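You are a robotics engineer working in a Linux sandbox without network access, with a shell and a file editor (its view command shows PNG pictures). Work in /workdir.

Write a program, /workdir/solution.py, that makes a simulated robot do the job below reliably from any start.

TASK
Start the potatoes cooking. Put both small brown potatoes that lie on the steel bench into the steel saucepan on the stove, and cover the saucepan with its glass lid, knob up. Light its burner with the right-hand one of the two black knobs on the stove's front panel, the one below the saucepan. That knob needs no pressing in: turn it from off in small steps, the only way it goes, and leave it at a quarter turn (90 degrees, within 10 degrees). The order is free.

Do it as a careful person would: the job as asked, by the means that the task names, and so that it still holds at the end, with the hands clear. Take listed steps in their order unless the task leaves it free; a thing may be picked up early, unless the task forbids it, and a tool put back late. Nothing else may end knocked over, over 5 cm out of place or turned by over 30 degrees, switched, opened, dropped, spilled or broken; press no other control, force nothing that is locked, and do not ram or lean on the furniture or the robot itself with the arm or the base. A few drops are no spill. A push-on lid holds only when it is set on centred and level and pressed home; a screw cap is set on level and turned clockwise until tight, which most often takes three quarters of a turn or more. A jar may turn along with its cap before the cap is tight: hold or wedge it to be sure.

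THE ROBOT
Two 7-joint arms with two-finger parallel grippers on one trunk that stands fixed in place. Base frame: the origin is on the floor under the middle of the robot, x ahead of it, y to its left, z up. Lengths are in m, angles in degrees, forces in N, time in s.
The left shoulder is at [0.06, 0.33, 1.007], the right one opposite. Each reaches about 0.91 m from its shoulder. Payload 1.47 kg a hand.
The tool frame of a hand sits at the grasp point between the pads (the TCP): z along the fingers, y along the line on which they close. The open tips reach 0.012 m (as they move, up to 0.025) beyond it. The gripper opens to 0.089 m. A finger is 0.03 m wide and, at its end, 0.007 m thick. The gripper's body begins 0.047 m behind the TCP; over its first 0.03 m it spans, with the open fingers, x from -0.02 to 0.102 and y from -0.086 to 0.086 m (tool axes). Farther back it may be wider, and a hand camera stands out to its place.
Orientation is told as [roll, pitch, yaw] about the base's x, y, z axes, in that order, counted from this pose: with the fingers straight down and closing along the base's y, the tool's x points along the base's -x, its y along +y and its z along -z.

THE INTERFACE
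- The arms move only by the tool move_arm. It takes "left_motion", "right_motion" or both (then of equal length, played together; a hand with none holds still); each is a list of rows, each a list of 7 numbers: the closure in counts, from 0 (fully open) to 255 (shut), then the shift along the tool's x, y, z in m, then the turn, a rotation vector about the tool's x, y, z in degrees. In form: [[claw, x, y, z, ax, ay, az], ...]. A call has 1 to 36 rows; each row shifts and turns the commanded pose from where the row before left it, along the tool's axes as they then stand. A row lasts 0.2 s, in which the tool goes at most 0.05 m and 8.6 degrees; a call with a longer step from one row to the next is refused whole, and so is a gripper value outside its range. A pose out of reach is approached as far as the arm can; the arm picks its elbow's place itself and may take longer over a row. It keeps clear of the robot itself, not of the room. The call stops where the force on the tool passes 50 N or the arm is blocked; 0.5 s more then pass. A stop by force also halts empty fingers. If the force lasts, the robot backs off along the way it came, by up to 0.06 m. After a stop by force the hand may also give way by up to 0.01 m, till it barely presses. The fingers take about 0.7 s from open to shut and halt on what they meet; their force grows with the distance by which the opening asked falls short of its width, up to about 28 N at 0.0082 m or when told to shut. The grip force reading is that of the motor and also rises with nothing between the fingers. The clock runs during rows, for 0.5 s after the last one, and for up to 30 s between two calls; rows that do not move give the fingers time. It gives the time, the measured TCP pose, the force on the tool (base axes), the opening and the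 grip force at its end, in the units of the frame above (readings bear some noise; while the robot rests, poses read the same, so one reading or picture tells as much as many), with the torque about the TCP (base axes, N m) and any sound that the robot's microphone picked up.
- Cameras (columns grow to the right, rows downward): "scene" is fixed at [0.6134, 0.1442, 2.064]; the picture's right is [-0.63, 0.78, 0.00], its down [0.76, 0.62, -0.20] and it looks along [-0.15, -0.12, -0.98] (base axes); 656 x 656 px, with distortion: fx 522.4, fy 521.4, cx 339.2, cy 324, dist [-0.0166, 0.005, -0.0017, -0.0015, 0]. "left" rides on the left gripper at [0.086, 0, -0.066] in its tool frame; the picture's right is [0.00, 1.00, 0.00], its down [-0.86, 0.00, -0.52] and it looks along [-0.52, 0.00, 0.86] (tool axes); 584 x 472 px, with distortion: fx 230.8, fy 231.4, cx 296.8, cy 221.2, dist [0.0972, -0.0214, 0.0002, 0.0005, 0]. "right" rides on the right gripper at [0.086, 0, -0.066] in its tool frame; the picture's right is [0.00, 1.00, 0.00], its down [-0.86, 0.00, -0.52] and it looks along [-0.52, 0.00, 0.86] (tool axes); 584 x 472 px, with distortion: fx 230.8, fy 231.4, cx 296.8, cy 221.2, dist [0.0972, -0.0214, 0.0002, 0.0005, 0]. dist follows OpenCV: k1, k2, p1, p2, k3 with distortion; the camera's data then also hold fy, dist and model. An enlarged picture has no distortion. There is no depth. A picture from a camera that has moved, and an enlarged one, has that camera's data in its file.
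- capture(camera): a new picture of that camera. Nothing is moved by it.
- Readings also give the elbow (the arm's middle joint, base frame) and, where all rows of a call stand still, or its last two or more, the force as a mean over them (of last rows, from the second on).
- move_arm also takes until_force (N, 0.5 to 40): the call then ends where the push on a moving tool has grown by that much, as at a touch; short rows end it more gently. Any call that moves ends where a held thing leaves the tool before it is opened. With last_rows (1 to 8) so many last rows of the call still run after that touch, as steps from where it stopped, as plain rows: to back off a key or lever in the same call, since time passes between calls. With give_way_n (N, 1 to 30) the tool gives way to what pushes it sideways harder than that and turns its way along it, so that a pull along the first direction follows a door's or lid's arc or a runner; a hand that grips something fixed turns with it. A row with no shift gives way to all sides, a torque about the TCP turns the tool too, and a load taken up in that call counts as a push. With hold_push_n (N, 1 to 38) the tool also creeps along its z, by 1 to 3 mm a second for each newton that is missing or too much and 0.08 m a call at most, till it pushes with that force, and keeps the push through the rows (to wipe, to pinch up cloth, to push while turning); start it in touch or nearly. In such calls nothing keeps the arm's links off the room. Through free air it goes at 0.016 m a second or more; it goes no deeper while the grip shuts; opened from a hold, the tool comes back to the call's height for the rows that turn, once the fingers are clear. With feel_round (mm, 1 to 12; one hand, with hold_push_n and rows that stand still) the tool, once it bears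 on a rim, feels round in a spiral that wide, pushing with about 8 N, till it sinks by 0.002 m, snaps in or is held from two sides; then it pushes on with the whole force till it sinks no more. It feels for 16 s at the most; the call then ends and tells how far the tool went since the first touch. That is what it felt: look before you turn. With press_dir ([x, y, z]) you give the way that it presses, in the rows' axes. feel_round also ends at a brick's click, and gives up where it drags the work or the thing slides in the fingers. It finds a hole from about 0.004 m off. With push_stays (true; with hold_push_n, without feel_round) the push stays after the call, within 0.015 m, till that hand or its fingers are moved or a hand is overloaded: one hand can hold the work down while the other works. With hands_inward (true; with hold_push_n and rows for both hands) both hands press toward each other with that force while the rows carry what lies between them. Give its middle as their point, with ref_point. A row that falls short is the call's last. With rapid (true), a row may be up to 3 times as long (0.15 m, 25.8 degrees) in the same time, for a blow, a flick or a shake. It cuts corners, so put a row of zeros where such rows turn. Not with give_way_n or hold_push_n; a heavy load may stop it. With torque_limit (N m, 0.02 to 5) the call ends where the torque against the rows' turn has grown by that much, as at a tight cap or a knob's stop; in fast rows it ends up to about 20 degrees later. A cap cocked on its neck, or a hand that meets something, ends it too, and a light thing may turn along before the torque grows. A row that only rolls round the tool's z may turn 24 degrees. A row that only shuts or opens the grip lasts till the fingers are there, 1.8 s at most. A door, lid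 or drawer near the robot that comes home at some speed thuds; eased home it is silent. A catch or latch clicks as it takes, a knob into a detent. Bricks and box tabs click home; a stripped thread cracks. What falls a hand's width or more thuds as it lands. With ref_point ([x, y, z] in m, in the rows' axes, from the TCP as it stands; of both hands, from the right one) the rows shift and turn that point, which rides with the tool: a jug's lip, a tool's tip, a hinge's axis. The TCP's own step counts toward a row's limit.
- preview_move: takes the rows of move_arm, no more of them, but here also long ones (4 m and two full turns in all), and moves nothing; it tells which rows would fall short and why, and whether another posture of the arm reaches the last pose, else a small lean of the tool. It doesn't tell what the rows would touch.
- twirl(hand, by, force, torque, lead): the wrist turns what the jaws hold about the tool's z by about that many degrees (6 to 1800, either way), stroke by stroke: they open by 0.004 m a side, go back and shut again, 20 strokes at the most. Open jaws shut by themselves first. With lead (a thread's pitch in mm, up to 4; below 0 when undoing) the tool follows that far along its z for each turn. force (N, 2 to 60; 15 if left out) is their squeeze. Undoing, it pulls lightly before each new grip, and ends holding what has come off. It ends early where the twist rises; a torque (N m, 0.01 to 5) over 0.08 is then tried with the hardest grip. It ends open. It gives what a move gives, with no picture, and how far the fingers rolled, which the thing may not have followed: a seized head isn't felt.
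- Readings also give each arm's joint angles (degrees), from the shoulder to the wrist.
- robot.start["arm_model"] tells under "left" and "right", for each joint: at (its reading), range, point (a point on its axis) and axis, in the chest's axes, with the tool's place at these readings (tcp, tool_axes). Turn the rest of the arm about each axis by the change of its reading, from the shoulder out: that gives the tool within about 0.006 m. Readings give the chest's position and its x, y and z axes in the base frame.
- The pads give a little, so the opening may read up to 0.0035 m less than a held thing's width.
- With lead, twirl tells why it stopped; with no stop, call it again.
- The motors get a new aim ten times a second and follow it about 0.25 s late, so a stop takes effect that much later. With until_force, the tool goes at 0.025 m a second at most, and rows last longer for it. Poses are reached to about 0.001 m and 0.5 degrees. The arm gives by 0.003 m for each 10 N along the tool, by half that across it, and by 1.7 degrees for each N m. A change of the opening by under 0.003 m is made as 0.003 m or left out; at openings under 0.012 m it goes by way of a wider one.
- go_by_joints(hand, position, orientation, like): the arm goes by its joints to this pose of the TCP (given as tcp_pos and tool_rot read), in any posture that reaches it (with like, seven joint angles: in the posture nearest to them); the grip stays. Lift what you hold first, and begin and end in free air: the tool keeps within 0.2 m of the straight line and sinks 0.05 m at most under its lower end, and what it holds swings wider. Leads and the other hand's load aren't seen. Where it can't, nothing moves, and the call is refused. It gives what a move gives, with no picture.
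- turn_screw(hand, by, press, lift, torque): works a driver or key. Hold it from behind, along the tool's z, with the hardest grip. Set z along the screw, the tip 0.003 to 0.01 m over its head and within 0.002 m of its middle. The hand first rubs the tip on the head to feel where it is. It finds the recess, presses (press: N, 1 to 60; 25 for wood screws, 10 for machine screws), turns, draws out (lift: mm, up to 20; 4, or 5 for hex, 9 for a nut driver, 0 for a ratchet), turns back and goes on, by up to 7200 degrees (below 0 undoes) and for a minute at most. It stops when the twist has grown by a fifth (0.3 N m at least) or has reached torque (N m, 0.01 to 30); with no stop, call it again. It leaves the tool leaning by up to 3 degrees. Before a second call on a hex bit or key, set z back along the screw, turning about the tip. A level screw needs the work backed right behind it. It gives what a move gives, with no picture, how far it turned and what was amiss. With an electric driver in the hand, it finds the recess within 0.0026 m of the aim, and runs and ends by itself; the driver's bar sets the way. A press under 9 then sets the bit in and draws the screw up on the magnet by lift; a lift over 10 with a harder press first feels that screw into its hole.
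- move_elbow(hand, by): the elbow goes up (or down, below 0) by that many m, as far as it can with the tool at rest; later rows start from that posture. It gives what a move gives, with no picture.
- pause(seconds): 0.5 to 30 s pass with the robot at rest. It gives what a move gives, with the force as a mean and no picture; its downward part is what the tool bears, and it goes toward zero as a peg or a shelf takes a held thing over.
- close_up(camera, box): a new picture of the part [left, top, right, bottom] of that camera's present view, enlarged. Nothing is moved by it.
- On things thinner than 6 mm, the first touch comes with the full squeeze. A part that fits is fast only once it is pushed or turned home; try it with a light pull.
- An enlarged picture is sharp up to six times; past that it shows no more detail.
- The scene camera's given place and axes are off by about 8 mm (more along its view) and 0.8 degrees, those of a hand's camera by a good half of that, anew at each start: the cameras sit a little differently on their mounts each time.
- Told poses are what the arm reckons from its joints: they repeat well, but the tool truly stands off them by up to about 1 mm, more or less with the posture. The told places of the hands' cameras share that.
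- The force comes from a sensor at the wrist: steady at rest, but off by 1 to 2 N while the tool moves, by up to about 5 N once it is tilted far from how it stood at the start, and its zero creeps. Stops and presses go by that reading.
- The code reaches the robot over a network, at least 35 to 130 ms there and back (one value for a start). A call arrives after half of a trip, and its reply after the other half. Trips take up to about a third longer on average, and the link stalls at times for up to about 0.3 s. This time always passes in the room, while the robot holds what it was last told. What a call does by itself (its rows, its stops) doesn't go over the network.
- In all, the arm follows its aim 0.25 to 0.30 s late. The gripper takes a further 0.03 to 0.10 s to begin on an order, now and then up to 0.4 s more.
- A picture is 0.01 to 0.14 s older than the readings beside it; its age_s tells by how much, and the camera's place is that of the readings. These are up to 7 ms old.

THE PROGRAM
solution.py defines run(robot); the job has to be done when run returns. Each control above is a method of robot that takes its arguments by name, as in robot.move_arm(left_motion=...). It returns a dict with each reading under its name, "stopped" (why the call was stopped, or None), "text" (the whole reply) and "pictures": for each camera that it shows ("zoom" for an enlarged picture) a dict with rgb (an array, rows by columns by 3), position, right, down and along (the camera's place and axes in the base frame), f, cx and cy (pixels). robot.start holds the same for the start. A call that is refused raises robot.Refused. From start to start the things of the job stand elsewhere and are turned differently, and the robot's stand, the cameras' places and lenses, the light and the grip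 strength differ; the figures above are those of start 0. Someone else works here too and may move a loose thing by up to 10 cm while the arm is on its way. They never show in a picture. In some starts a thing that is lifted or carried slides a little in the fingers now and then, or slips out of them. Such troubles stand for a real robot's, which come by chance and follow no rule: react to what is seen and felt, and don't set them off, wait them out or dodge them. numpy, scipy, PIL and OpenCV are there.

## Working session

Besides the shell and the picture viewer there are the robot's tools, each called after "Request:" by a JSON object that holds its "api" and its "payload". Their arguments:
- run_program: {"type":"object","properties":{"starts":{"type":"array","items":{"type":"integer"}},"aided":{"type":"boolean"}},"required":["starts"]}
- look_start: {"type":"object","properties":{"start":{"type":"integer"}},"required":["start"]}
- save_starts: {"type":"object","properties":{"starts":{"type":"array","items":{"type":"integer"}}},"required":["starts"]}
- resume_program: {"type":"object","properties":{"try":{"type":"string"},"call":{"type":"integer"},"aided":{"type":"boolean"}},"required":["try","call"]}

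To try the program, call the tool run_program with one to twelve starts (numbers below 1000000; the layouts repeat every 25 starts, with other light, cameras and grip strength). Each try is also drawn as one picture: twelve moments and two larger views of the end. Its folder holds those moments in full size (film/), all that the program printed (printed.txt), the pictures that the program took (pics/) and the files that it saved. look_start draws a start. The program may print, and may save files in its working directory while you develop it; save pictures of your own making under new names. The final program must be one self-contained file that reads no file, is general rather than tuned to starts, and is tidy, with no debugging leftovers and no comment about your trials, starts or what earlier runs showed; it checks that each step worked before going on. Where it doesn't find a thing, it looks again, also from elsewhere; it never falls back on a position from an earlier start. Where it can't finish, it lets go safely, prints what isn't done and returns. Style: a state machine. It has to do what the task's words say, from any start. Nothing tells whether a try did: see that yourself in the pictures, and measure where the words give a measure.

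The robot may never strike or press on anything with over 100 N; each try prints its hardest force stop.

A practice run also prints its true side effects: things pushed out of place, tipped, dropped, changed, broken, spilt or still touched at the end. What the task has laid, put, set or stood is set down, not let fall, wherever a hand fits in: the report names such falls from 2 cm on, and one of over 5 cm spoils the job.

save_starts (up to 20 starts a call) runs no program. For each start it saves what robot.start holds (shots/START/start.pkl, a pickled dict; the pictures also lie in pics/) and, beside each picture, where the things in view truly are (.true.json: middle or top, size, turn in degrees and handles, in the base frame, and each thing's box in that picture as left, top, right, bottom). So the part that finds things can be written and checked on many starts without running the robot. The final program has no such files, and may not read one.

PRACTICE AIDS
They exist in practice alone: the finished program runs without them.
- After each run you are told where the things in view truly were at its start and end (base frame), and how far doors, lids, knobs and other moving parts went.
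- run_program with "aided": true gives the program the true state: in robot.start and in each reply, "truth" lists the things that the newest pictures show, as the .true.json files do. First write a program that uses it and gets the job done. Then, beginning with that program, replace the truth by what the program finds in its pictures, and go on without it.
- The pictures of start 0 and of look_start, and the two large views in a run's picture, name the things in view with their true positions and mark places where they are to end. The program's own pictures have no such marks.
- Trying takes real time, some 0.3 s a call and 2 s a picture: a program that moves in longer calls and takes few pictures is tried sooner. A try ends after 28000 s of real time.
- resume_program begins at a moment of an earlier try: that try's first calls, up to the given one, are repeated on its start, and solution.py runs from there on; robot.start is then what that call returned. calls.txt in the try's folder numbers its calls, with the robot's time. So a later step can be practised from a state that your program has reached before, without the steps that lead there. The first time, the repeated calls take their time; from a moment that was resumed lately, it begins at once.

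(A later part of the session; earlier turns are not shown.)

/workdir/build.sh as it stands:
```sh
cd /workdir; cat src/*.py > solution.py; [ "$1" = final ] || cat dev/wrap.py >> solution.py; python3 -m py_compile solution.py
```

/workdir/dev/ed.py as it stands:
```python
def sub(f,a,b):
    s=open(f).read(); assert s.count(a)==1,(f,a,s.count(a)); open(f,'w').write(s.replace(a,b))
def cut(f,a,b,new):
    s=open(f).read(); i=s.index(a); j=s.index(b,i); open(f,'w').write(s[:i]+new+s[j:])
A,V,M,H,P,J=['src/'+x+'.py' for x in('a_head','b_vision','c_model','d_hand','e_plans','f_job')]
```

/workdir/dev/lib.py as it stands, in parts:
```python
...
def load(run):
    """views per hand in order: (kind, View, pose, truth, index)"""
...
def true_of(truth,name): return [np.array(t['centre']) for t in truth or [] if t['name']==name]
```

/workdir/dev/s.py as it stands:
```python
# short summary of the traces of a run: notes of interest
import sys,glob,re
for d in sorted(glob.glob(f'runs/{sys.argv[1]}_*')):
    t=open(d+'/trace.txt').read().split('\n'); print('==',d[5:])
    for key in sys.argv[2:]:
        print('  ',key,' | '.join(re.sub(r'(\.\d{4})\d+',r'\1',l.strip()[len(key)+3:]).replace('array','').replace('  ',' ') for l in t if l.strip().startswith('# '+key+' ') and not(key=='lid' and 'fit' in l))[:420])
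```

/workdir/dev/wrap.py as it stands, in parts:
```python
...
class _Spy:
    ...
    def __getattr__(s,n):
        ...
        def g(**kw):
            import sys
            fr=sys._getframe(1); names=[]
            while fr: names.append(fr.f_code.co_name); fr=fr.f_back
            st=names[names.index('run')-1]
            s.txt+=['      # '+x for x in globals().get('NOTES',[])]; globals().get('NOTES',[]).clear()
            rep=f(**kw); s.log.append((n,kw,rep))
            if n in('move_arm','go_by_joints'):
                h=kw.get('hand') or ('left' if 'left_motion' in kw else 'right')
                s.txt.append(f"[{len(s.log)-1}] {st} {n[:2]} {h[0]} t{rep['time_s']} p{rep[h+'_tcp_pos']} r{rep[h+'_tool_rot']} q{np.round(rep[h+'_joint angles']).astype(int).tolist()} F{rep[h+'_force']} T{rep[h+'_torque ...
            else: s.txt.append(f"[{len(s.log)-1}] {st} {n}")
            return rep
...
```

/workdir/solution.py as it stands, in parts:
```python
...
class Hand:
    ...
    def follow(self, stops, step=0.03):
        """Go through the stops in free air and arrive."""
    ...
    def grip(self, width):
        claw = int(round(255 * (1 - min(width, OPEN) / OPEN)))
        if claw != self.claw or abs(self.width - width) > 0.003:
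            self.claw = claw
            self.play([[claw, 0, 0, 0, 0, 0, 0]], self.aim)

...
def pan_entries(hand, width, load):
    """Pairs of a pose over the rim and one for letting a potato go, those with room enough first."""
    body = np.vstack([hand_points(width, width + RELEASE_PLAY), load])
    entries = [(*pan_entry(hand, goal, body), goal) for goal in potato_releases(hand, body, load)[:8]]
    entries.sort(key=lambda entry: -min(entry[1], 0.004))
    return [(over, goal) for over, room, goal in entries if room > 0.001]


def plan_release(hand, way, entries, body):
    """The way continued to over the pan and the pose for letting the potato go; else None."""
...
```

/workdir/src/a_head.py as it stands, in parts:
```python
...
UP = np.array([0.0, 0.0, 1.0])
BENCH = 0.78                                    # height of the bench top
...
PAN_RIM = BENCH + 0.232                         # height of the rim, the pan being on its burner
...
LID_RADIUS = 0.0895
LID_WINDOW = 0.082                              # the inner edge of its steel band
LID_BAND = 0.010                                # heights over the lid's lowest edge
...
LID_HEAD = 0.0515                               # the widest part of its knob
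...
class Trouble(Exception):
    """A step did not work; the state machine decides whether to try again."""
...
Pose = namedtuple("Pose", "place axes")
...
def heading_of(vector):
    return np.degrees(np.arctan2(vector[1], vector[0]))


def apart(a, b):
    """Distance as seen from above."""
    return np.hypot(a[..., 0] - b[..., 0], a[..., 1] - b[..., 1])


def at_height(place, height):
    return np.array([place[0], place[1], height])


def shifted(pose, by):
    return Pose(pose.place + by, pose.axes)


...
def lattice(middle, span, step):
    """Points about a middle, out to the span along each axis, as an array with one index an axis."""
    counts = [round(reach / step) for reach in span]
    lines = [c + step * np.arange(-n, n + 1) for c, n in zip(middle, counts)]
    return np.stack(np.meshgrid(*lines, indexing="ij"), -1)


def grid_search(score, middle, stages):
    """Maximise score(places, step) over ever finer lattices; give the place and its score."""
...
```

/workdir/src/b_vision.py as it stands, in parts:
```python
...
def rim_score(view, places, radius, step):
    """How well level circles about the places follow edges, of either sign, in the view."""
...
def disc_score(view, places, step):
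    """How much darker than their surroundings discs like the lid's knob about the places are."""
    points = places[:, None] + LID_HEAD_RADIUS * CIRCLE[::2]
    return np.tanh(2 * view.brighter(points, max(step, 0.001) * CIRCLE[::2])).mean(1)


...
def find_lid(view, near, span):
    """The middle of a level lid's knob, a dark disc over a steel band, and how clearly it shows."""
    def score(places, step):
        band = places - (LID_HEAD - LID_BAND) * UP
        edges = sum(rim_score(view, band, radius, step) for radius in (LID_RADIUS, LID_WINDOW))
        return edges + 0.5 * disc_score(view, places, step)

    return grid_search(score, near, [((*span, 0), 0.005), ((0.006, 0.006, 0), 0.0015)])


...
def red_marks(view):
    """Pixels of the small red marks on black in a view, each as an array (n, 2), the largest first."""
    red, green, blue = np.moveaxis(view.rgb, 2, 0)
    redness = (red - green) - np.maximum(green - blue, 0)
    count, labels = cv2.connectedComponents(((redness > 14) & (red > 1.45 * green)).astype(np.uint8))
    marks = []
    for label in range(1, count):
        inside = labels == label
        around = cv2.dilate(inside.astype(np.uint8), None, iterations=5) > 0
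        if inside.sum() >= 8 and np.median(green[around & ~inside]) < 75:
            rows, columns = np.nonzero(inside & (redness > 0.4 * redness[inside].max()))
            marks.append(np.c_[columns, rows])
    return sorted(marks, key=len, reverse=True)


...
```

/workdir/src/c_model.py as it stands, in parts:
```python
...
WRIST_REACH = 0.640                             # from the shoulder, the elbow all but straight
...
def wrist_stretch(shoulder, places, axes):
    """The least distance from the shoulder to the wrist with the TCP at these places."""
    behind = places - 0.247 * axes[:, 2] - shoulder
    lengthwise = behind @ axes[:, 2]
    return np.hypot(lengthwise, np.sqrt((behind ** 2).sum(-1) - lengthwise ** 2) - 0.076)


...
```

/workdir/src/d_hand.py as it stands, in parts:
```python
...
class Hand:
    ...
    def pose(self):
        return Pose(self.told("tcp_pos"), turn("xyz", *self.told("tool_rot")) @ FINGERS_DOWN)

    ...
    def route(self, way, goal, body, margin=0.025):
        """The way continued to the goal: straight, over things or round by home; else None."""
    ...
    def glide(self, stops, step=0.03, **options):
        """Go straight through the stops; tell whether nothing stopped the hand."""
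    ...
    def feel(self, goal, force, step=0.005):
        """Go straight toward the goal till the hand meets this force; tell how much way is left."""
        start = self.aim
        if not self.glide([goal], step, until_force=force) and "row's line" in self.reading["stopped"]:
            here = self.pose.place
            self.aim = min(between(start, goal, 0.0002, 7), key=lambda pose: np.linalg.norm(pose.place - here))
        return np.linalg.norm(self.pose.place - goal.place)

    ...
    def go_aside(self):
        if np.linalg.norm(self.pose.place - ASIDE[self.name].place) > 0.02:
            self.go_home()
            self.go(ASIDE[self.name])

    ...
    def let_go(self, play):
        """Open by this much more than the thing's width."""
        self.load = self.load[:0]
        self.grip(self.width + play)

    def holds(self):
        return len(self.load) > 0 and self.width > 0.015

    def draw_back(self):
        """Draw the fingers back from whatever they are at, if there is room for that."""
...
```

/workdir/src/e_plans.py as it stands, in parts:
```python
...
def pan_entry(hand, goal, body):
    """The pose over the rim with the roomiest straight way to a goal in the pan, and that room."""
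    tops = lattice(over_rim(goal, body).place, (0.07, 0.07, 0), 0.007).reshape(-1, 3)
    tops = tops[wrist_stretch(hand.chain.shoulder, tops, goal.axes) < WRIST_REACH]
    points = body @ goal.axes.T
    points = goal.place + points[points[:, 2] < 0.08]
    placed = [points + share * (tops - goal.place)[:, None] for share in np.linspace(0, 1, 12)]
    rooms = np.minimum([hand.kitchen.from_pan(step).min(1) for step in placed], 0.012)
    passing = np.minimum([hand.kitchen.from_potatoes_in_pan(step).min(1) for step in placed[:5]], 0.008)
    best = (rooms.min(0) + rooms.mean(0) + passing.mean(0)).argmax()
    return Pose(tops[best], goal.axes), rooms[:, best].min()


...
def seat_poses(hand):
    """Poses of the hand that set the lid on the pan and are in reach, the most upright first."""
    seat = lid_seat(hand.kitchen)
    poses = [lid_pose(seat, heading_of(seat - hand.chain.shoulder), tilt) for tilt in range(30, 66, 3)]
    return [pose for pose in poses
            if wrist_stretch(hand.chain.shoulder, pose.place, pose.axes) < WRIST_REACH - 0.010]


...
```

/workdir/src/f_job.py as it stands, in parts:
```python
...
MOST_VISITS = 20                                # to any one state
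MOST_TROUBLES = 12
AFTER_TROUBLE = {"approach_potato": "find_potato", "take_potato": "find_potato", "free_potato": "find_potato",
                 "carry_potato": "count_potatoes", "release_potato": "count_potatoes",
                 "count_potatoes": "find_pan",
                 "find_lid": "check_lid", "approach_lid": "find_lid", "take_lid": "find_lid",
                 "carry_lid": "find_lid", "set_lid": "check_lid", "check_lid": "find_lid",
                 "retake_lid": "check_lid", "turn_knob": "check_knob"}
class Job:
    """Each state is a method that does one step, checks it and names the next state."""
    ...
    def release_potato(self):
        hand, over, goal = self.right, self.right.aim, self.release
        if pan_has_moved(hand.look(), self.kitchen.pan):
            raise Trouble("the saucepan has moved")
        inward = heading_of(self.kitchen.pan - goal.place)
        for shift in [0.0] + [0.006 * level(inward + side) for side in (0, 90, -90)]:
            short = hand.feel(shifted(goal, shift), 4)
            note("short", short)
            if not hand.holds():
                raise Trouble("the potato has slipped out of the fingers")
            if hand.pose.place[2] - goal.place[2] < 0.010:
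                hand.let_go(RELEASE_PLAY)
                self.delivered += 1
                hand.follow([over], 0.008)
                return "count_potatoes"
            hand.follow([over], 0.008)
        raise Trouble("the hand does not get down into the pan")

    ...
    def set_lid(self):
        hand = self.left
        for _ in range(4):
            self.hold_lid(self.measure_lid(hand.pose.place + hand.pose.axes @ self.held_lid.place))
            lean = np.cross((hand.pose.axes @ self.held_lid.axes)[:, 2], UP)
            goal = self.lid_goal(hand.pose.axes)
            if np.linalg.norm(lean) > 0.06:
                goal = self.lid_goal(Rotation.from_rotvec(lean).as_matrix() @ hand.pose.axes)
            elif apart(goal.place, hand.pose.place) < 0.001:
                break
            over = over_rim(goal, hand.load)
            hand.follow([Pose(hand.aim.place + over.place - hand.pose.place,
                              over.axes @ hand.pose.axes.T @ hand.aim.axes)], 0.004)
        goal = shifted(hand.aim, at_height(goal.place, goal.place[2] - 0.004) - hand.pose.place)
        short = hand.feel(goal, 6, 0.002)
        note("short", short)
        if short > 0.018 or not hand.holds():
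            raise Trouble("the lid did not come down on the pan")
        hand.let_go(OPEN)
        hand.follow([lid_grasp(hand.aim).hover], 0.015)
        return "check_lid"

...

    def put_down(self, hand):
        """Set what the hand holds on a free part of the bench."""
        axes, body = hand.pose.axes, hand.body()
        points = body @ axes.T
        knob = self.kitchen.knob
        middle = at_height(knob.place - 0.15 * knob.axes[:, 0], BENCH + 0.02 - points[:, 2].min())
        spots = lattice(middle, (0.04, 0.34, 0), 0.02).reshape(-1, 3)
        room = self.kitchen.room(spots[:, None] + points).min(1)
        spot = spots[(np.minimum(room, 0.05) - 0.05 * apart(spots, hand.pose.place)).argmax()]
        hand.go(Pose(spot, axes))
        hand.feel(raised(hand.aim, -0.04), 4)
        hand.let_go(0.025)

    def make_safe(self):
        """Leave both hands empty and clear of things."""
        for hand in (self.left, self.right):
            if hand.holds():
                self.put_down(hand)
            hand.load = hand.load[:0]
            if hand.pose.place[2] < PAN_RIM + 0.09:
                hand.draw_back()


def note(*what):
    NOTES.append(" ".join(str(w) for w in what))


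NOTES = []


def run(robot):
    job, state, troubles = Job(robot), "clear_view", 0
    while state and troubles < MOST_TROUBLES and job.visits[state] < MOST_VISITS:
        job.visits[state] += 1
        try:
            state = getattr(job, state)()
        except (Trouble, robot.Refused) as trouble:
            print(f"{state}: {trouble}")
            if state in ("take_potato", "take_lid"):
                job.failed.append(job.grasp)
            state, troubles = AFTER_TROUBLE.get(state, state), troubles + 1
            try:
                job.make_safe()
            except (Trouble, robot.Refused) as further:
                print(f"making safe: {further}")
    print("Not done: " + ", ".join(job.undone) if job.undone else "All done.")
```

View /workdir/runs/012_start27/film.png

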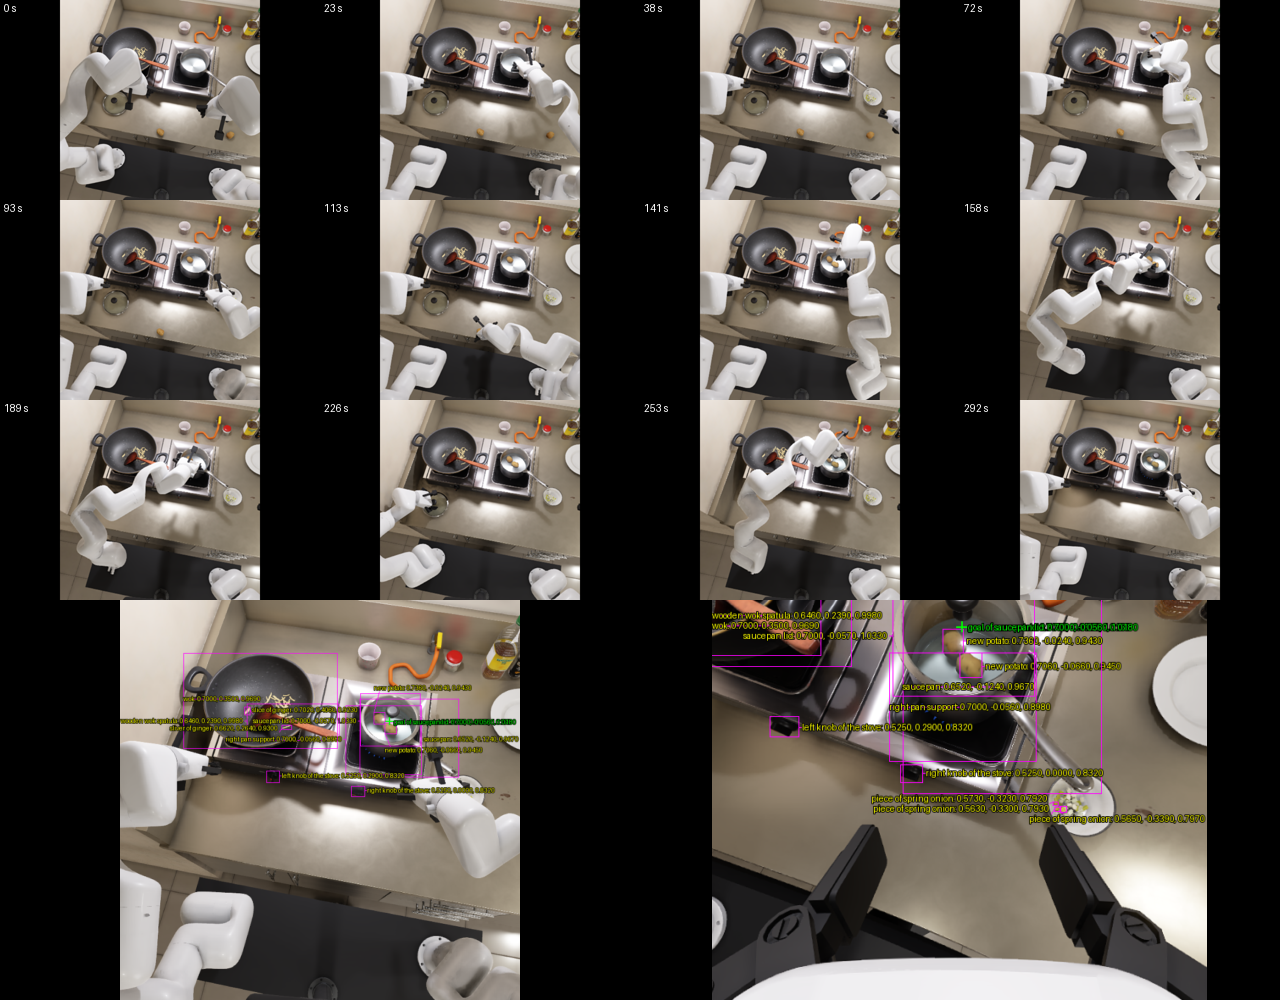

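```bash
cd /workdir && cat > /tmp/t.py <<'EOF'
exec(open('dev/lib.py').read())
np.set_printoptions(precision=4)
D=load('runs/012_start27')
for n,v,ps,t,i in D['left']:
    if i in (68,79,84,90,95):
        def score(places, step):
            band = places - (LID_HEAD - LID_BAND) * UP
            edges = sum(rim_score(v, band, radius, step) for radius in (LID_RADIUS, LID_WINDOW))
            return edges + 0.5 * disc_score(v, places, step)
        near=np.array([0.405,0.4165,BENCH+LID_HEAD])
        print(i,true_of(t,'saucepan lid'),[grid_search(score, near, [((.14,.14, 0), 0.005), ((s,s, 0), 0.0015)]) for s in(0.006,0.015)])
EOF
python3 /tmp/t.py; python3 dev/s.py 012 seen lid | cut -c1-330
```

```text
68 [array([0.411, 0.413, 0.809])] [(array([0.4135, 0.413 , 0.8315]), np.float32(1.3065071)), (array([0.4135, 0.413 , 0.8315]), np.float32(1.3065071))]
79 [array([0.398, 0.413, 0.809])] [(array([0.405 , 0.4165, 0.8315]), np.float32(0.87448096)), (array([0.405 , 0.4165, 0.8315]), np.float32(0.87448096))]
84 [array([0.398, 0.413, 0.809])] [(array([0.403 , 0.4215, 0.8315]), np.float32(0.82074505)), (array([0.4015, 0.4125, 0.8315]), np.float32(1.2334486))]
90 [array([0.398, 0.413, 0.809])] [(array([0.405 , 0.4165, 0.8315]), np.float32(0.903739)), (array([0.405 , 0.4165, 0.8315]), np.float32(0.903739))]
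95 [array([0.398, 0.413, 0.809])] [(array([0.4005, 0.4115, 0.8315]), np.float32(1.2501408)), (array([0.4005, 0.4115, 0.8315]), np.float32(1.2501408))]
== 012_start25
   seen [(([ 0.395 , -0.3039]), 92, 0.59), (([ 0.3938, -0.0824]), -143, 0.53)] | [(([ 0.3966, -0.3056]), 99, 0.6)] | [(([ 0.397 , -0.3064]), 95, 0.63)] | [(([ 0.3936, -0.0826]), -143, 0.53)] | [(([ 0.3955, -0.0821]), -143, 0.54)] | [(([ 0.3954, -0.0825]), -143, 0.54)]
   lid [0.5035 0.4665 0.8315] 1.1458 | [0.5  0.448 0.8315] 0.4041 | [0.5  0.455 0.8315] 0.5486 | [0.502 0.4665 0.8315] 1.1911 | [0.504 0.4635 0.8315] 1.2857
== 012_start27
   seen [(([ 0.3308, -0.3676]), 121, 0.58)] | [(([ 0.3313, -0.3669]), 132, 0.55), (([0.2731, 0.0674]), 54, 0.51)] | [(([ 0.3304, -0.3636]), 137, 0.59)] | [(([ 0.3306, -0.3623]), 137, 0.56)] | [] | [(([0.2731, 0.0665]), 51, 0.53)] | [(([0.27 , 0.0767]), 59, 0.55)] | [(([0.2701, 0.0768]), 58, 0.54)]
   lid [0.417 0.4185 0.8315] 1.0038 | [0.4165 0.3895 0.8315] 0.4934 | [0.415 0.3895 0.8315] 0.4640 | [0.4185 0.415 0.8315] 0.9956 | [0.414 0.4135 0.8315] 1.2360 | [0.405 0.4165 0.8315] 0.8744 | [0.403 0.4215 0.8315] 0.8207 | [0.405 0.4165 0.8315] 0.9037 | [0.4005 0.4115 0.8315] 1.2501
== 012_start28
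   seen [(([ 0.4217, -0.0457]), -155, 0.52)] | [(([ 0.4796, -0.3787]), 115, 0.56), (([ 0.4224, -0.046 ]), -157, 0.56)] | [(([ 0.4232, -0.0463]), -155, 0.52)] | [(([ 0.4233, -0.0465]), -158, 0.58)] | [] | [(([ 0.4798, -0.3795]), 116, 0.56)] | [(([ 0.481, -0.382]), 115, 0.63)] | [(([ 0.4809, -0.3805]), 115, 0.64)]
   lid [0.4385 0.2515 0.8315] 0.9659 | [0.44  0.255 0.8315] 0.9249 | [0.44  0.2565 0.8315] 0.9440 | [0.438 0.2535 0.8315] 1.0175 | [0.44  0.2535 0.8315] 1.4430
== 012_start30
   seen [(([ 0.4948, -0.2864]), 102, 0.66), (([ 0.408 , -0.2667]), 116, 0.52), (([0.5647, 0.0869]), -159, 0.2)] | [(([ 0.4109, -0.2704]), 123, 0.68), (([ 0.4961, -0.2895]), 99, 0.66)] | [(([ 0.4959, -0.2894]), 99, 0.61)] | [(([ 0.4081, -0.2667]), 116, 0.52), (([0.5567, 0.0814]), -152, 0.21)] | [(([ 0.409, -0.27 ]), 118, 0.59)] |
   lid [0.495 0.1615 0.8315] 0.7462 | [0.492 0.1665 0.8315] 1.1467 | [0.4915 0.1665 0.8315] 1.1188 | [0.495 0.163 0.8315] 0.8059 | [0.492 0.163 0.8315] 1.1782
== 012_start31
   seen [(([ 0.5475, -0.0625]), -169, 0.56), (([ 0.5743, -0.2016]), 124, 0.51)] | [(([ 0.573 , -0.1998]), 125, 0.58), (([ 0.5462, -0.0614]), -176, 0.54)] | [(([ 0.5464, -0.0618]), -178, 0.54)] | [(([ 0.5739, -0.2011]), 126, 0.5)] | [(([ 0.5713, -0.2028]), 124, 0.52)] | [(([ 0.5708, -0.2033]), 119, 0.47)]
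   lid [0.455 0.205 0.8315] 1.0349 | [0.452 0.2  0.8315] 0.8809 | [0.452 0.1995 0.8315] 0.9142 | [0.455 0.2015 0.8315] 1.0338 | [0.452 0.2015 0.8315] 1.2355
== 012_start32
   seen [(([ 0.4454, -0.2805]), 48, 0.67), (([0.3954, 0.0222]), 61, 0.5)] | [(([ 0.4422, -0.281 ]), -135, 0.7)] | [(([ 0.4417, -0.2826]), 47, 0.71)] | [(([0.3962, 0.0223]), 65, 0.5)] | [(([0.3855, 0.0267]), 173, 0.58), (([0.2685, 0.0234]), -160, 0.23)] | [(([0.3857, 0.0248]), 165, 0.6)]
   lid [0.425 0.433 0.8315] 1.1635 | [ 0.676 -0.032  0.8315] 0.4137 | [ 0.671 -0.0335 0.8315] 0.4010 | [0.425 0.433 0.8315] 1.1683 | [0.4265 0.4315 0.8315] 1.3816
== 012_start34
   seen [(([ 0.2921, -0.4205]), 117, 0.64), (([ 0.2509, -0.0864]), -139, 0.54), (([ 0.5164, -0.4082]), 126, 0.18)] | [(([ 0.2826, -0.4219]), 163, 0.66)] | [(([ 0.2809, -0.42 ]), 156, 0.66)] | [(([ 0.2505, -0.0862]), -137, 0.55)] | [(([ 0.2517, -0.0846]), 47, 0.59)] | [(([ 0.2513, -0.0845]), 55, 0.61)]
   lid [0.3365 0.4385 0.8315] 0.8134 | [0.6985 0.4185 0.8315] 0.4313 | [0.694 0.4115 0.8315] 0.5181 | [0.3365 0.44  0.8315] 0.8168 | [0.335 0.4415 0.8315] 1.3994
== 012_start35
   seen [(([ 0.5383, -0.4071]), 128, 0.6), (([ 0.4675, -0.076 ]), 49, 0.54)] | [(([ 0.5384, -0.4096]), 120, 0.62)] | [(([ 0.5378, -0.4084]), 121, 0.64)] | [(([ 0.4671, -0.0761]), 51, 0.53)] | [(([ 0.4673, -0.0744]), 47, 0.59)] | [(([ 0.4673, -0.0737]), 50, 0.59)]
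   lid [0.527 0.345 0.8315] 1.2121 | [0.53  0.3415 0.8315] 0.9128 | [0.53  0.3415 0.8315] 0.9812 | [0.5285 0.345 0.8315] 1.2904 | [0.5265 0.3465 0.8315] 1.1225
== 012_start36
   seen [(([ 0.4534, -0.485 ]), 59, 0.71), (([ 0.3426, -0.246 ]), 105, 0.55)] | [(([ 0.4483, -0.4807]), -145, 0.6)] | [(([ 0.4469, -0.4819]), -141, 0.62)] | [(([ 0.3424, -0.2461]), 105, 0.55)] | [(([ 0.3408, -0.2449]), 109, 0.62)] | [(([ 0.3421, -0.2453]), 111, 0.56)]
   lid [0.4635 0.158 0.8315] 1.2004 | [0.46  0.155 0.8315] 1.1038 | [0.46  0.155 0.8315] 1.1150 | [0.465 0.1585 0.8315] 1.2141 | [0.462 0.155 0.8315] 1.2567
== 012_start37
   seen [(([ 0.3272, -0.2165]), 173, 0.56), (([0.3122, 0.1028]), -166, 0.48), (([0.5621, 0.0867]), 51, 0.2)] | [(([ 0.3274, -0.2197]), 175, 0.6)] | [(([ 0.3244, -0.2192]), 176, 0.58)] | [(([0.311 , 0.1024]), -164, 0.48), (([0.5604, 0.0861]), -144, 0.2)] | [(([0.3115, 0.1018]), -175, 0.58)] | [(([0.3124, 0.1015]), -174, 0.61)]
   lid [0.49  0.1665 0.8315] 1.1152 | [0.4915 0.168 0.8315] 1.0000 | [0.49  0.1665 0.8315] 1.0510 | [0.4885 0.167 0.8315] 1.0965 | [0.4905 0.164 0.8315] 1.1249
== 012_start38
   seen [(([ 0.3826, -0.206 ]), 121, 0.57), (([ 0.3397, -0.0736]), 54, 0.51)] | [(([ 0.3793, -0.2074]), 128, 0.57), (([ 0.3369, -0.0767]), 60, 0.5)] | [(([ 0.3789, -0.206 ]), 130, 0.59)] | [(([ 0.3399, -0.0735]), 53, 0.51)] | [(([ 0.3359, -0.0702]), 48, 0.59)] | [(([ 0.336 , -0.0699]), 50, 0.58)]
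   lid [0.455 0.208 0.8315] 0.9953 | [0.455 0.206 0.8315] 0.8978 | [0.455 0.206 0.8315] 0.8987 | [0.455 0.2065 0.8315] 1.0198 | [0.4535 0.2045 0.8315] 1.3508
== 012_start39
   seen [] | [(([ 0.465 , -0.3323]), 68, 0.6), (([0.3428, 0.0422]), 87, 0.51)] | [(([0.3419, 0.0419]), 87, 0.59)] | [(([0.3419, 0.0429]), 85, 0.6)] | [] | [(([ 0.4654, -0.3332]), 70, 0.6)] | [(([ 0.4639, -0.3332]), 83, 0.58)] | [(([ 0.4632, -0.3339]), 84, 0.6)]
   lid [0.3865 0.4815 0.8315] 0.3926 | [ 0.665 -0.027  0.8315] 0.4850 | [ 0.6665 -0.027  0.8315] 0.4588 | [0.3895 0.481 0.8315] 0.3009 | [0.3885 0.495 0.8315] 1.0948 | [0.3885 0.4915 0.8315] 1.1996
```

```bash
cd /workdir && cp -r src dev/src_012 && cat > /tmp/e.py <<'EOF'
exec(open('dev/ed.py').read())
import re
s=open(J).read()
s=re.sub(r'\n *note\(.*\)(?=\n)','',s)
open(J,'w').write(s)
sub(J,'''            short = hand.feel(shifted(goal, shift), 4)
''','''            hand.feel(shifted(goal, shift), 4)
''')
sub(J,'''        short = hand.feel(goal, 6, 0.002)
        if short > 0.018 or not hand.holds():''','''        if hand.feel(goal, 6, 0.002) > 0.018 or not hand.holds():''')
cut(J,'''    def put_down(self, hand):''','''def run(robot):''','''    def put_down(self, hand):
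        """Set what the hand holds on a free part of the bench, or else on what is right below it."""
        axes, body, knob = hand.pose.axes, hand.body(), self.kitchen.knob
        points = body @ axes.T
        middle = at_height(knob.place - 0.15 * knob.axes[:, 0], BENCH + 0.02 - points[:, 2].min())
        spots = lattice(middle, (0.04, 0.34, 0), 0.02).reshape(-1, 3)
        room = self.kitchen.room(spots[:, None] + points).min(1)
        merit = np.minimum(room, 0.05) - 0.05 * apart(spots, hand.pose.place)
        ways = (hand.route(hand.here, Pose(spot, axes), body) for spot in spots[np.argsort(-merit)[:8]])
        way = next(filter(None, ways), None)
        if way:
            hand.glide(way.stops[1:])
        hand.feel(Pose(at_height(hand.aim.place, middle[2] - 0.04), hand.aim.axes), 4)
        hand.let_go(0.025)

    def make_safe(self):
        """Leave both hands empty and clear of things."""
        for hand in (self.left, self.right):
            if hand.holds():
                self.put_down(hand)
            hand.load = hand.load[:0]
            if hand.pose.place[2] < PAN_RIM + 0.09:
                hand.draw_back()

    def give_up(self):
        self.make_safe()
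        self.left.go_aside()
        self.right.go_aside()


''')
cut(J,'def run(robot):','''    print("Not done''','''def attempt(robot, step):
    """Do a step; give whether it went without trouble, and its result."""
    try:
        return True, step()
    except (Trouble, robot.Refused) as trouble:
        print(f"{step.__name__}: {trouble}")
        return False, None


def run(robot):
    job, state, troubles = Job(robot), "clear_view", 0
    while state and troubles < MOST_TROUBLES and job.visits[state] < MOST_VISITS:
        job.visits[state] += 1
        worked, following = attempt(robot, getattr(job, state))
        if not worked:
            if state in ("take_potato", "take_lid"):
                job.failed.append(job.grasp)
            following, troubles = AFTER_TROUBLE.get(state, state), troubles + 1
            attempt(robot, job.make_safe)
        state = following
    if job.undone:
        attempt(robot, job.give_up)
''')
sub(V,'''((0.006, 0.006, 0), 0.0015)])''','''((0.015, 0.015, 0), 0.0015)])''')
sub(V,'''        inside = labels == label
        around = cv2.dilate(inside.astype(np.uint8), None, iterations=5) > 0
        if inside.sum() >= 8 and np.median(green[around & ~inside]) < 75:
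            rows, columns = np.nonzero(inside & (redness > 0.4 * redness[inside].max()))
            marks.append(np.c_[columns, rows])''','''        inside = labels == label
        around = cv2.dilate(inside.astype(np.uint8), None, iterations=5) > 0
        rows, columns = np.nonzero(inside & (redness > 0.4 * redness[inside].max()))
        if inside.sum() >= 8 and len(rows) >= 3 and np.median(green[around & ~inside]) < 75:
            marks.append(np.c_[columns, rows])''')
sub(P,'''    tops = tops[wrist_stretch(hand.chain.shoulder, tops, goal.axes) < WRIST_REACH]
''','''    stretch = wrist_stretch(hand.chain.shoulder, tops, goal.axes)
    tops = tops[stretch <= max(WRIST_REACH, stretch.min())]
''')
sub(P,'''    return [pose for pose in poses
            if wrist_stretch(hand.chain.shoulder, pose.place, pose.axes) < WRIST_REACH - 0.010]
''','''    poses = [pose for pose in poses if wrist_stretch(hand.chain.shoulder, *pose) < WRIST_REACH - 0.010]
    if not poses:
        raise Trouble("the saucepan is out of the lid hand's reach")
    return poses
''')
W='dev/wrap.py'
sub(W,"st=names[names.index('run')-1]","st=names[names.index('attempt')-1] if 'attempt' in names else '?'")
open(W,'a').write('''
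NOTES=[]
def _noted(name,fmt):
    f=globals()[name]
    def g(*a,**k):
        r=f(*a,**k); NOTES.append(fmt(r,*a)); return r
    globals()[name]=g
_noted('fit_pan',lambda r,*a:f'pan {r[0]} {r[1]:.2f}')
_noted('find_lid',lambda r,*a:f'lid {r[0]} {r[1]:.2f}')
_noted('fit_lid',lambda r,*a:f'lid fit {r[0].place} d{r[0].place-a[1]} {np.degrees(r[0].axes[:2,2])} {r[1]:.2f}')
_noted('find_potatoes',lambda r,*a:'seen '+' '.join(f'{p.place[:2]} {p.heading:.0f} {p.contrast:.2f};' for p in r))
_noted('knob_angle',lambda r,*a:f'angle {r}')
_noted('find_handle',lambda r,*a:f'handle {heading_of(r):.0f}')
_noted('find_bowl',lambda r,*a:f'bowl {r}')
''')
EOF
python3 /tmp/e.py && sh build.sh && grep -n "note\|NOTES" src/*.py; tail -50 src/f_job.py
```

```text
src/f_job.py:103:        """Look for the chosen potato again and note where it is; give how far off it was, or None."""
        points = body @ axes.T
        middle = at_height(knob.place - 0.15 * knob.axes[:, 0], BENCH + 0.02 - points[:, 2].min())
        spots = lattice(middle, (0.04, 0.34, 0), 0.02).reshape(-1, 3)
        room = self.kitchen.room(spots[:, None] + points).min(1)
        merit = np.minimum(room, 0.05) - 0.05 * apart(spots, hand.pose.place)
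        ways = (hand.route(hand.here, Pose(spot, axes), body) for spot in spots[np.argsort(-merit)[:8]])
        way = next(filter(None, ways), None)
        if way:
            hand.glide(way.stops[1:])
        hand.feel(Pose(at_height(hand.aim.place, middle[2] - 0.04), hand.aim.axes), 4)
        hand.let_go(0.025)

    def make_safe(self):
        """Leave both hands empty and clear of things."""
        for hand in (self.left, self.right):
            if hand.holds():
                self.put_down(hand)
            hand.load = hand.load[:0]
            if hand.pose.place[2] < PAN_RIM + 0.09:
                hand.draw_back()

    def give_up(self):
        self.make_safe()
        self.left.go_aside()
        self.right.go_aside()


def attempt(robot, step):
    """Do a step; give whether it went without trouble, and its result."""
    try:
        return True, step()
    except (Trouble, robot.Refused) as trouble:
        print(f"{step.__name__}: {trouble}")
        return False, None


def run(robot):
    job, state, troubles = Job(robot), "clear_view", 0
    while state and troubles < MOST_TROUBLES and job.visits[state] < MOST_VISITS:
        job.visits[state] += 1
        worked, following = attempt(robot, getattr(job, state))
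        if not worked:
            if state in ("take_potato", "take_lid"):
                job.failed.append(job.grasp)
            following, troubles = AFTER_TROUBLE.get(state, state), troubles + 1
            attempt(robot, job.make_safe)
        state = following
    if job.undone:
        attempt(robot, job.give_up)
    print("Not done: " + ", ".join(job.undone) if job.undone else "All done.")
```

```bash
cd /workdir && cat > dev/inject_a.py <<'EOF'

# ---- dev fault injection A
_Job=Job
class Job(_Job):
    def find_potato(s):
        r=_Job.find_potato(s)
        if s.visits['find_potato']==1:
            old=s.potato; s.potato=old._replace(place=old.place+np.array([-0.03,0.08,0]))
            s.kitchen.potatoes=[s.potato if p is old else p for p in s.kitchen.potatoes]; print('INJECT wrong potato place')
        return r
    def carry_potato(s):
        if s.visits['carry_potato']==2:
            h=s.right; way,_=plan_release(h,h.here,pan_entries(h,h.width,h.load),h.body())
            foot,front=way.stops[-3:-1]
            h.follow(way.stops[1:-2]+[Pose(foot.place*0.4+front.place*0.6,front.axes)]); print('INJECT drop potato at',h.pose.place)
            h.grip(0.06); h.grip(0); raise Trouble('injected drop')
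        return _Job.carry_potato(s)
    def set_lid(s):
        if s.visits['set_lid']==1:
            keep=s.kitchen.pan; s.kitchen.pan=keep+np.array([0.004,-0.005,0]); print('INJECT pan offset')
            try: return _Job.set_lid(s)
            finally: s.kitchen.pan=keep
        return _Job.set_lid(s)
EOF
cat src/*.py dev/inject_a.py dev/wrap.py > solution.py; python3 -m py_compile solution.py
```

```text
(no output)
```

Request:
{"api": "run_program", "payload": {"starts": [50,53,57,61], "aided": true}}

```text
start 50: the program ran to its end; ended at 308 s after 146 calls; force stops 0; side effects: none; picture: runs/013_start50/film.png
truly, at the start (base frame, m): new potato middle [0.396, -0.081, 0.796], turned -127.0 degrees; saucepan middle [0.752, -0.074, 0.967], turned -125.0 degrees; new potato middle [0.398, -0.306, 0.796], turned -76.0 degrees; saucepan lid middle [0.502, 0.465, 0.809], turned 52.0 degrees; right knob of the stove middle [0.625, 0.05, 0.832], turned to 0.0 degrees (shut 0.0, open 160.0)
truly, at the end (base frame, m): new potato middle [0.803, 0.033, 0.94], turned -101.0 degrees; saucepan middle [0.752, -0.074, 0.967], turned -125.0 degrees; new potato middle [0.849, 0.007, 0.943], turned 34.0 degrees; saucepan lid middle [0.8, -0.005, 1.033], turned 42.0 degrees; right knob of the stove middle [0.625, 0.05, 0.832], turned to 89.5 degrees (shut 0.0, open 160.0); chip of garlic middle [0.652, -0.279, 0.797], turned 166.0 degrees; left knob of the stove middle [0.625, 0.34, 0.832], turned to 0.0 degrees (shut 0.0, open 160.0); chip of garlic middle [0.649, -0.299, 0.794], turned -61.0 degrees; piece of spring onion middle [0.663, -0.28, 0.793], turned 148.0 degrees; piece of spring onion middle [0.665, -0.289, 0.797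], turned 53.0 degrees; wooden wok spatula middle [0.746, 0.289, 0.998], turned -106.0 degrees; piece of spring onion middle [0.673, -0.273, 0.792], turned -64.0 degrees; white bowl with a dark rim middle [0.68, -0.3, 0.81], turned -90.0 degrees; chip of garlic middle [0.653, -0.316, 0.794], turned -31.0 degrees; chip of garlic middle [0.657, -0.302, 0.79], turned -94.0 degrees; piece of spring onion middle [0.665, -0.306, 0.796], turned -26.0 degrees
truly, parts that move: right knob of the stove turns from 0 (shut) to 160 (open) degrees: 0 at the start, 0 to 89.9 on the way, 89.5 at the end; left knob of the stove turns from 0 (shut) to 160 (open) degrees: 0 at the start, 0 to 0 on the way, 0 at the end
INJECT wrong potato place
INJECT drop potato at [ 0.5522 -0.0545  0.9823]
carry_potato: injected drop
INJECT pan offset
All done.

start 53: the program ran to its end; ended at 236 s after 99 calls; force stops 0; side effects: none; picture: runs/013_start53/film.png
truly, at the start (base frame, m): new potato middle [0.424, -0.046, 0.796], turned -142.0 degrees; saucepan middle [0.702, -0.124, 0.967], turned -125.0 degrees; new potato middle [0.48, -0.381, 0.796], turned 124.0 degrees; saucepan lid middle [0.44, 0.254, 0.809], turned -100.0 degrees; right knob of the stove middle [0.575, 0.0, 0.832], turned to 0.0 degrees (shut 0.0, open 160.0)
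truly, at the end (base frame, m): new potato middle [0.785, -0.041, 0.945], turned -102.0 degrees; saucepan middle [0.702, -0.125, 0.967], turned -125.0 degrees; new potato middle [0.762, -0.1, 0.943], turned -110.0 degrees; saucepan lid middle [0.751, -0.057, 1.033], turned -85.0 degrees; right knob of the stove middle [0.575, 0.0, 0.832], turned to 0.0 degrees (shut 0.0, open 160.0); right pan support middle [0.75, -0.056, 0.898], turned -90.0 degrees; wooden wok spatula middle [0.696, 0.239, 0.998], turned -106.0 degrees; sliver of ginger middle [0.818, 0.268, 0.934], turned -126.0 degrees; sliver of ginger middle [0.782, 0.285, 0.929], turned 170.0 degrees; sliver of ginger middle [0.793, 0.301, 0.925], turned -114.0 degrees; sliver of ginger middle [0.813, 0.301, 0.929], turned 125.0 degrees; sliver of ginger middle [0.782, 0.306, 0.923], turned -148.0 degrees; sliver of ginger middle [0.783, 0.311, 0.924], turned -152.0 degrees; piece of spring onion middle [0.651, -0.327, 0.793], turned 90.0 degrees; sliver of ginger middle [0.817, 0.322, 0.924], turned -120.0 degrees; piece of spring onion middle [0.632, -0.322, 0.792], turned 40.0 degrees
truly, parts that move: right knob of the stove turns from 0 (shut) to 160 (open) degrees: 0 at the start, 0 to 0 on the way, 0 at the end; left knob of the stove turns from 0 (shut) to 160 (open) degrees: 0 at the start, 0 to 0 on the way, 0 at the end; top drawer slides from 0 (shut) to 475 (open) mm: 0 at the start, 0 to 0 on the way, 0 at the end
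INJECT wrong potato place
INJECT drop potato at [ 0.4996 -0.0928  0.9777]
carry_potato: injected drop
carry_lid: the left arm fell short by 0.004 m
find_lid: the left arm has no free way to [0.664 0.028 1.17 ]
check_lid: the left arm has no free way to [ 0.728 -0.043  1.121]
find_lid: the left arm has no free way to [0.664 0.028 1.17 ]
check_lid: the left arm has no free way to [ 0.728 -0.043  1.121]
find_lid: the left arm has no free way to [0.664 0.028 1.17 ]
check_lid: the left arm has no free way to [ 0.728 -0.043  1.121]
find_lid: the left arm has no free way to [0.664 0.028 1.17 ]
check_lid: the left arm has no free way to [ 0.728 -0.043  1.121]
find_lid: the left arm has no free way to [0.664 0.028 1.17 ]
check_lid: the left arm has no free way to [ 0.728 -0.043  1.121]
give_up: the left arm has no free way to [0.664 0.028 1.17 ]
Not done: lid, knob

start 57: the program ran to its end; ended at 352 s after 163 calls; force stops 0; side effects: none; picture: runs/013_start57/film.png
truly, at the start (base frame, m): new potato middle [0.383, 0.024, 0.796], turned 9.0 degrees; saucepan middle [0.652, -0.074, 0.967], turned -125.0 degrees; new potato middle [0.442, -0.283, 0.796], turned -129.0 degrees; saucepan lid middle [0.426, 0.431, 0.809], turned -176.0 degrees; right knob of the stove middle [0.525, 0.05, 0.832], turned to 0.0 degrees (shut 0.0, open 160.0); wooden wok spatula middle [0.646, 0.289, 0.998], turned -106.0 degrees; left knob of the stove middle [0.525, 0.34, 0.832], turned to 0.0 degrees (shut 0.0, open 160.0)
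truly, at the end (base frame, m): new potato middle [0.71, -0.019, 0.94], turned -134.0 degrees; saucepan middle [0.652, -0.074, 0.967], turned -125.0 degrees; new potato middle [0.725, 0.03, 0.943], turned -106.0 degrees; saucepan lid middle [0.699, -0.006, 1.033], turned -174.0 degrees; right knob of the stove middle [0.525, 0.05, 0.832], turned to 89.3 degrees (shut 0.0, open 160.0); wooden wok spatula middle [0.646, 0.289, 0.998], turned -106.0 degrees; left knob of the stove middle [0.525, 0.34, 0.832], turned to 0.0 degrees (shut 0.0, open 160.0); wok middle [0.7, 0.4, 0.969], turned -90.0 degrees; chip of garlic middle [0.552, -0.28, 0.797], turned 166.0 degrees; right pan support middle [0.7, -0.006, 0.898], turned -90.0 degrees; piece of spring onion middle [0.563, -0.28, 0.793], turned 148.0 degrees; white bowl with a dark rim middle [0.58, -0.3, 0.81], turned -90.0 degrees; piece of spring onion middle [0.565, -0.289, 0.797], turned 53.0 degrees; piece of spring onion middle [0.573, -0.273, 0.792], turned -64.0 degrees; chip of garlic middle [0.549, -0.299, 0.794], turned -61.0 degrees; piece of spring onion middle [0.582, -0.272, 0.792], turned 40.0 degrees
truly, parts that move: right knob of the stove turns from 0 (shut) to 160 (open) degrees: 0 at the start, 0 to 89.6 on the way, 89.3 at the end; left knob of the stove turns from 0 (shut) to 160 (open) degrees: 0 at the start, 0 to 0 on the way, 0 at the end
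INJECT wrong potato place
approach_potato: the potato does not show where it was
INJECT drop potato at [ 0.4367 -0.0521  0.9784]
carry_potato: injected drop
INJECT pan offset
All done.

start 61: the program ran to its end; ended at 312 s after 145 calls; force stops 0; side effects: none; picture: runs/013_start61/film.png
truly, at the start (base frame, m): new potato middle [0.34, -0.243, 0.796], turned -58.0 degrees; saucepan middle [0.702, -0.174, 0.967], turned -125.0 degrees; new potato middle [0.447, -0.482, 0.796], turned -139.0 degrees; saucepan lid middle [0.459, 0.157, 0.809], turned 163.0 degrees; right knob of the stove middle [0.575, -0.05, 0.832], turned to 0.0 degrees (shut 0.0, open 160.0)
truly, at the end (base frame, m): new potato middle [0.793, -0.087, 0.946], turned 172.0 degrees; saucepan middle [0.702, -0.174, 0.967], turned -125.0 degrees; new potato middle [0.754, -0.118, 0.941], turned -134.0 degrees; saucepan lid middle [0.749, -0.107, 1.034], turned 174.0 degrees; right knob of the stove middle [0.575, -0.05, 0.832], turned to 89.3 degrees (shut 0.0, open 160.0); right pan support middle [0.75, -0.106, 0.898], turned -90.0 degrees; wooden wok spatula middle [0.696, 0.189, 0.998], turned -106.0 degrees; left knob of the stove middle [0.575, 0.24, 0.832], turned to 0.0 degrees (shut 0.0, open 160.0); wok middle [0.75, 0.3, 0.969], turned -90.0 degrees; chip of garlic middle [0.602, -0.38, 0.797], turned 166.0 degrees; piece of spring onion middle [0.613, -0.38, 0.793], turned 148.0 degrees; slice of ginger middle [0.752, 0.356, 0.923], turned -25.0 degrees; piece of spring onion middle [0.623, -0.373, 0.792], turned -64.0 degrees
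truly, parts that move: right knob of the stove turns from 0 (shut) to 160 (open) degrees: 0 at the start, 0 to 89.6 on the way, 89.3 at the end; left knob of the stove turns from 0 (shut) to 160 (open) degrees: 0 at the start, 0 to 0 on the way, 0 at the end; top drawer slides from 0 (shut) to 475 (open) mm: 0 at the start, 0 to 0 on the way, 0 at the end
INJECT wrong potato place
INJECT drop potato at [ 0.4999 -0.1408  0.9812]
carry_potato: injected drop
INJECT pan offset
All done.
```

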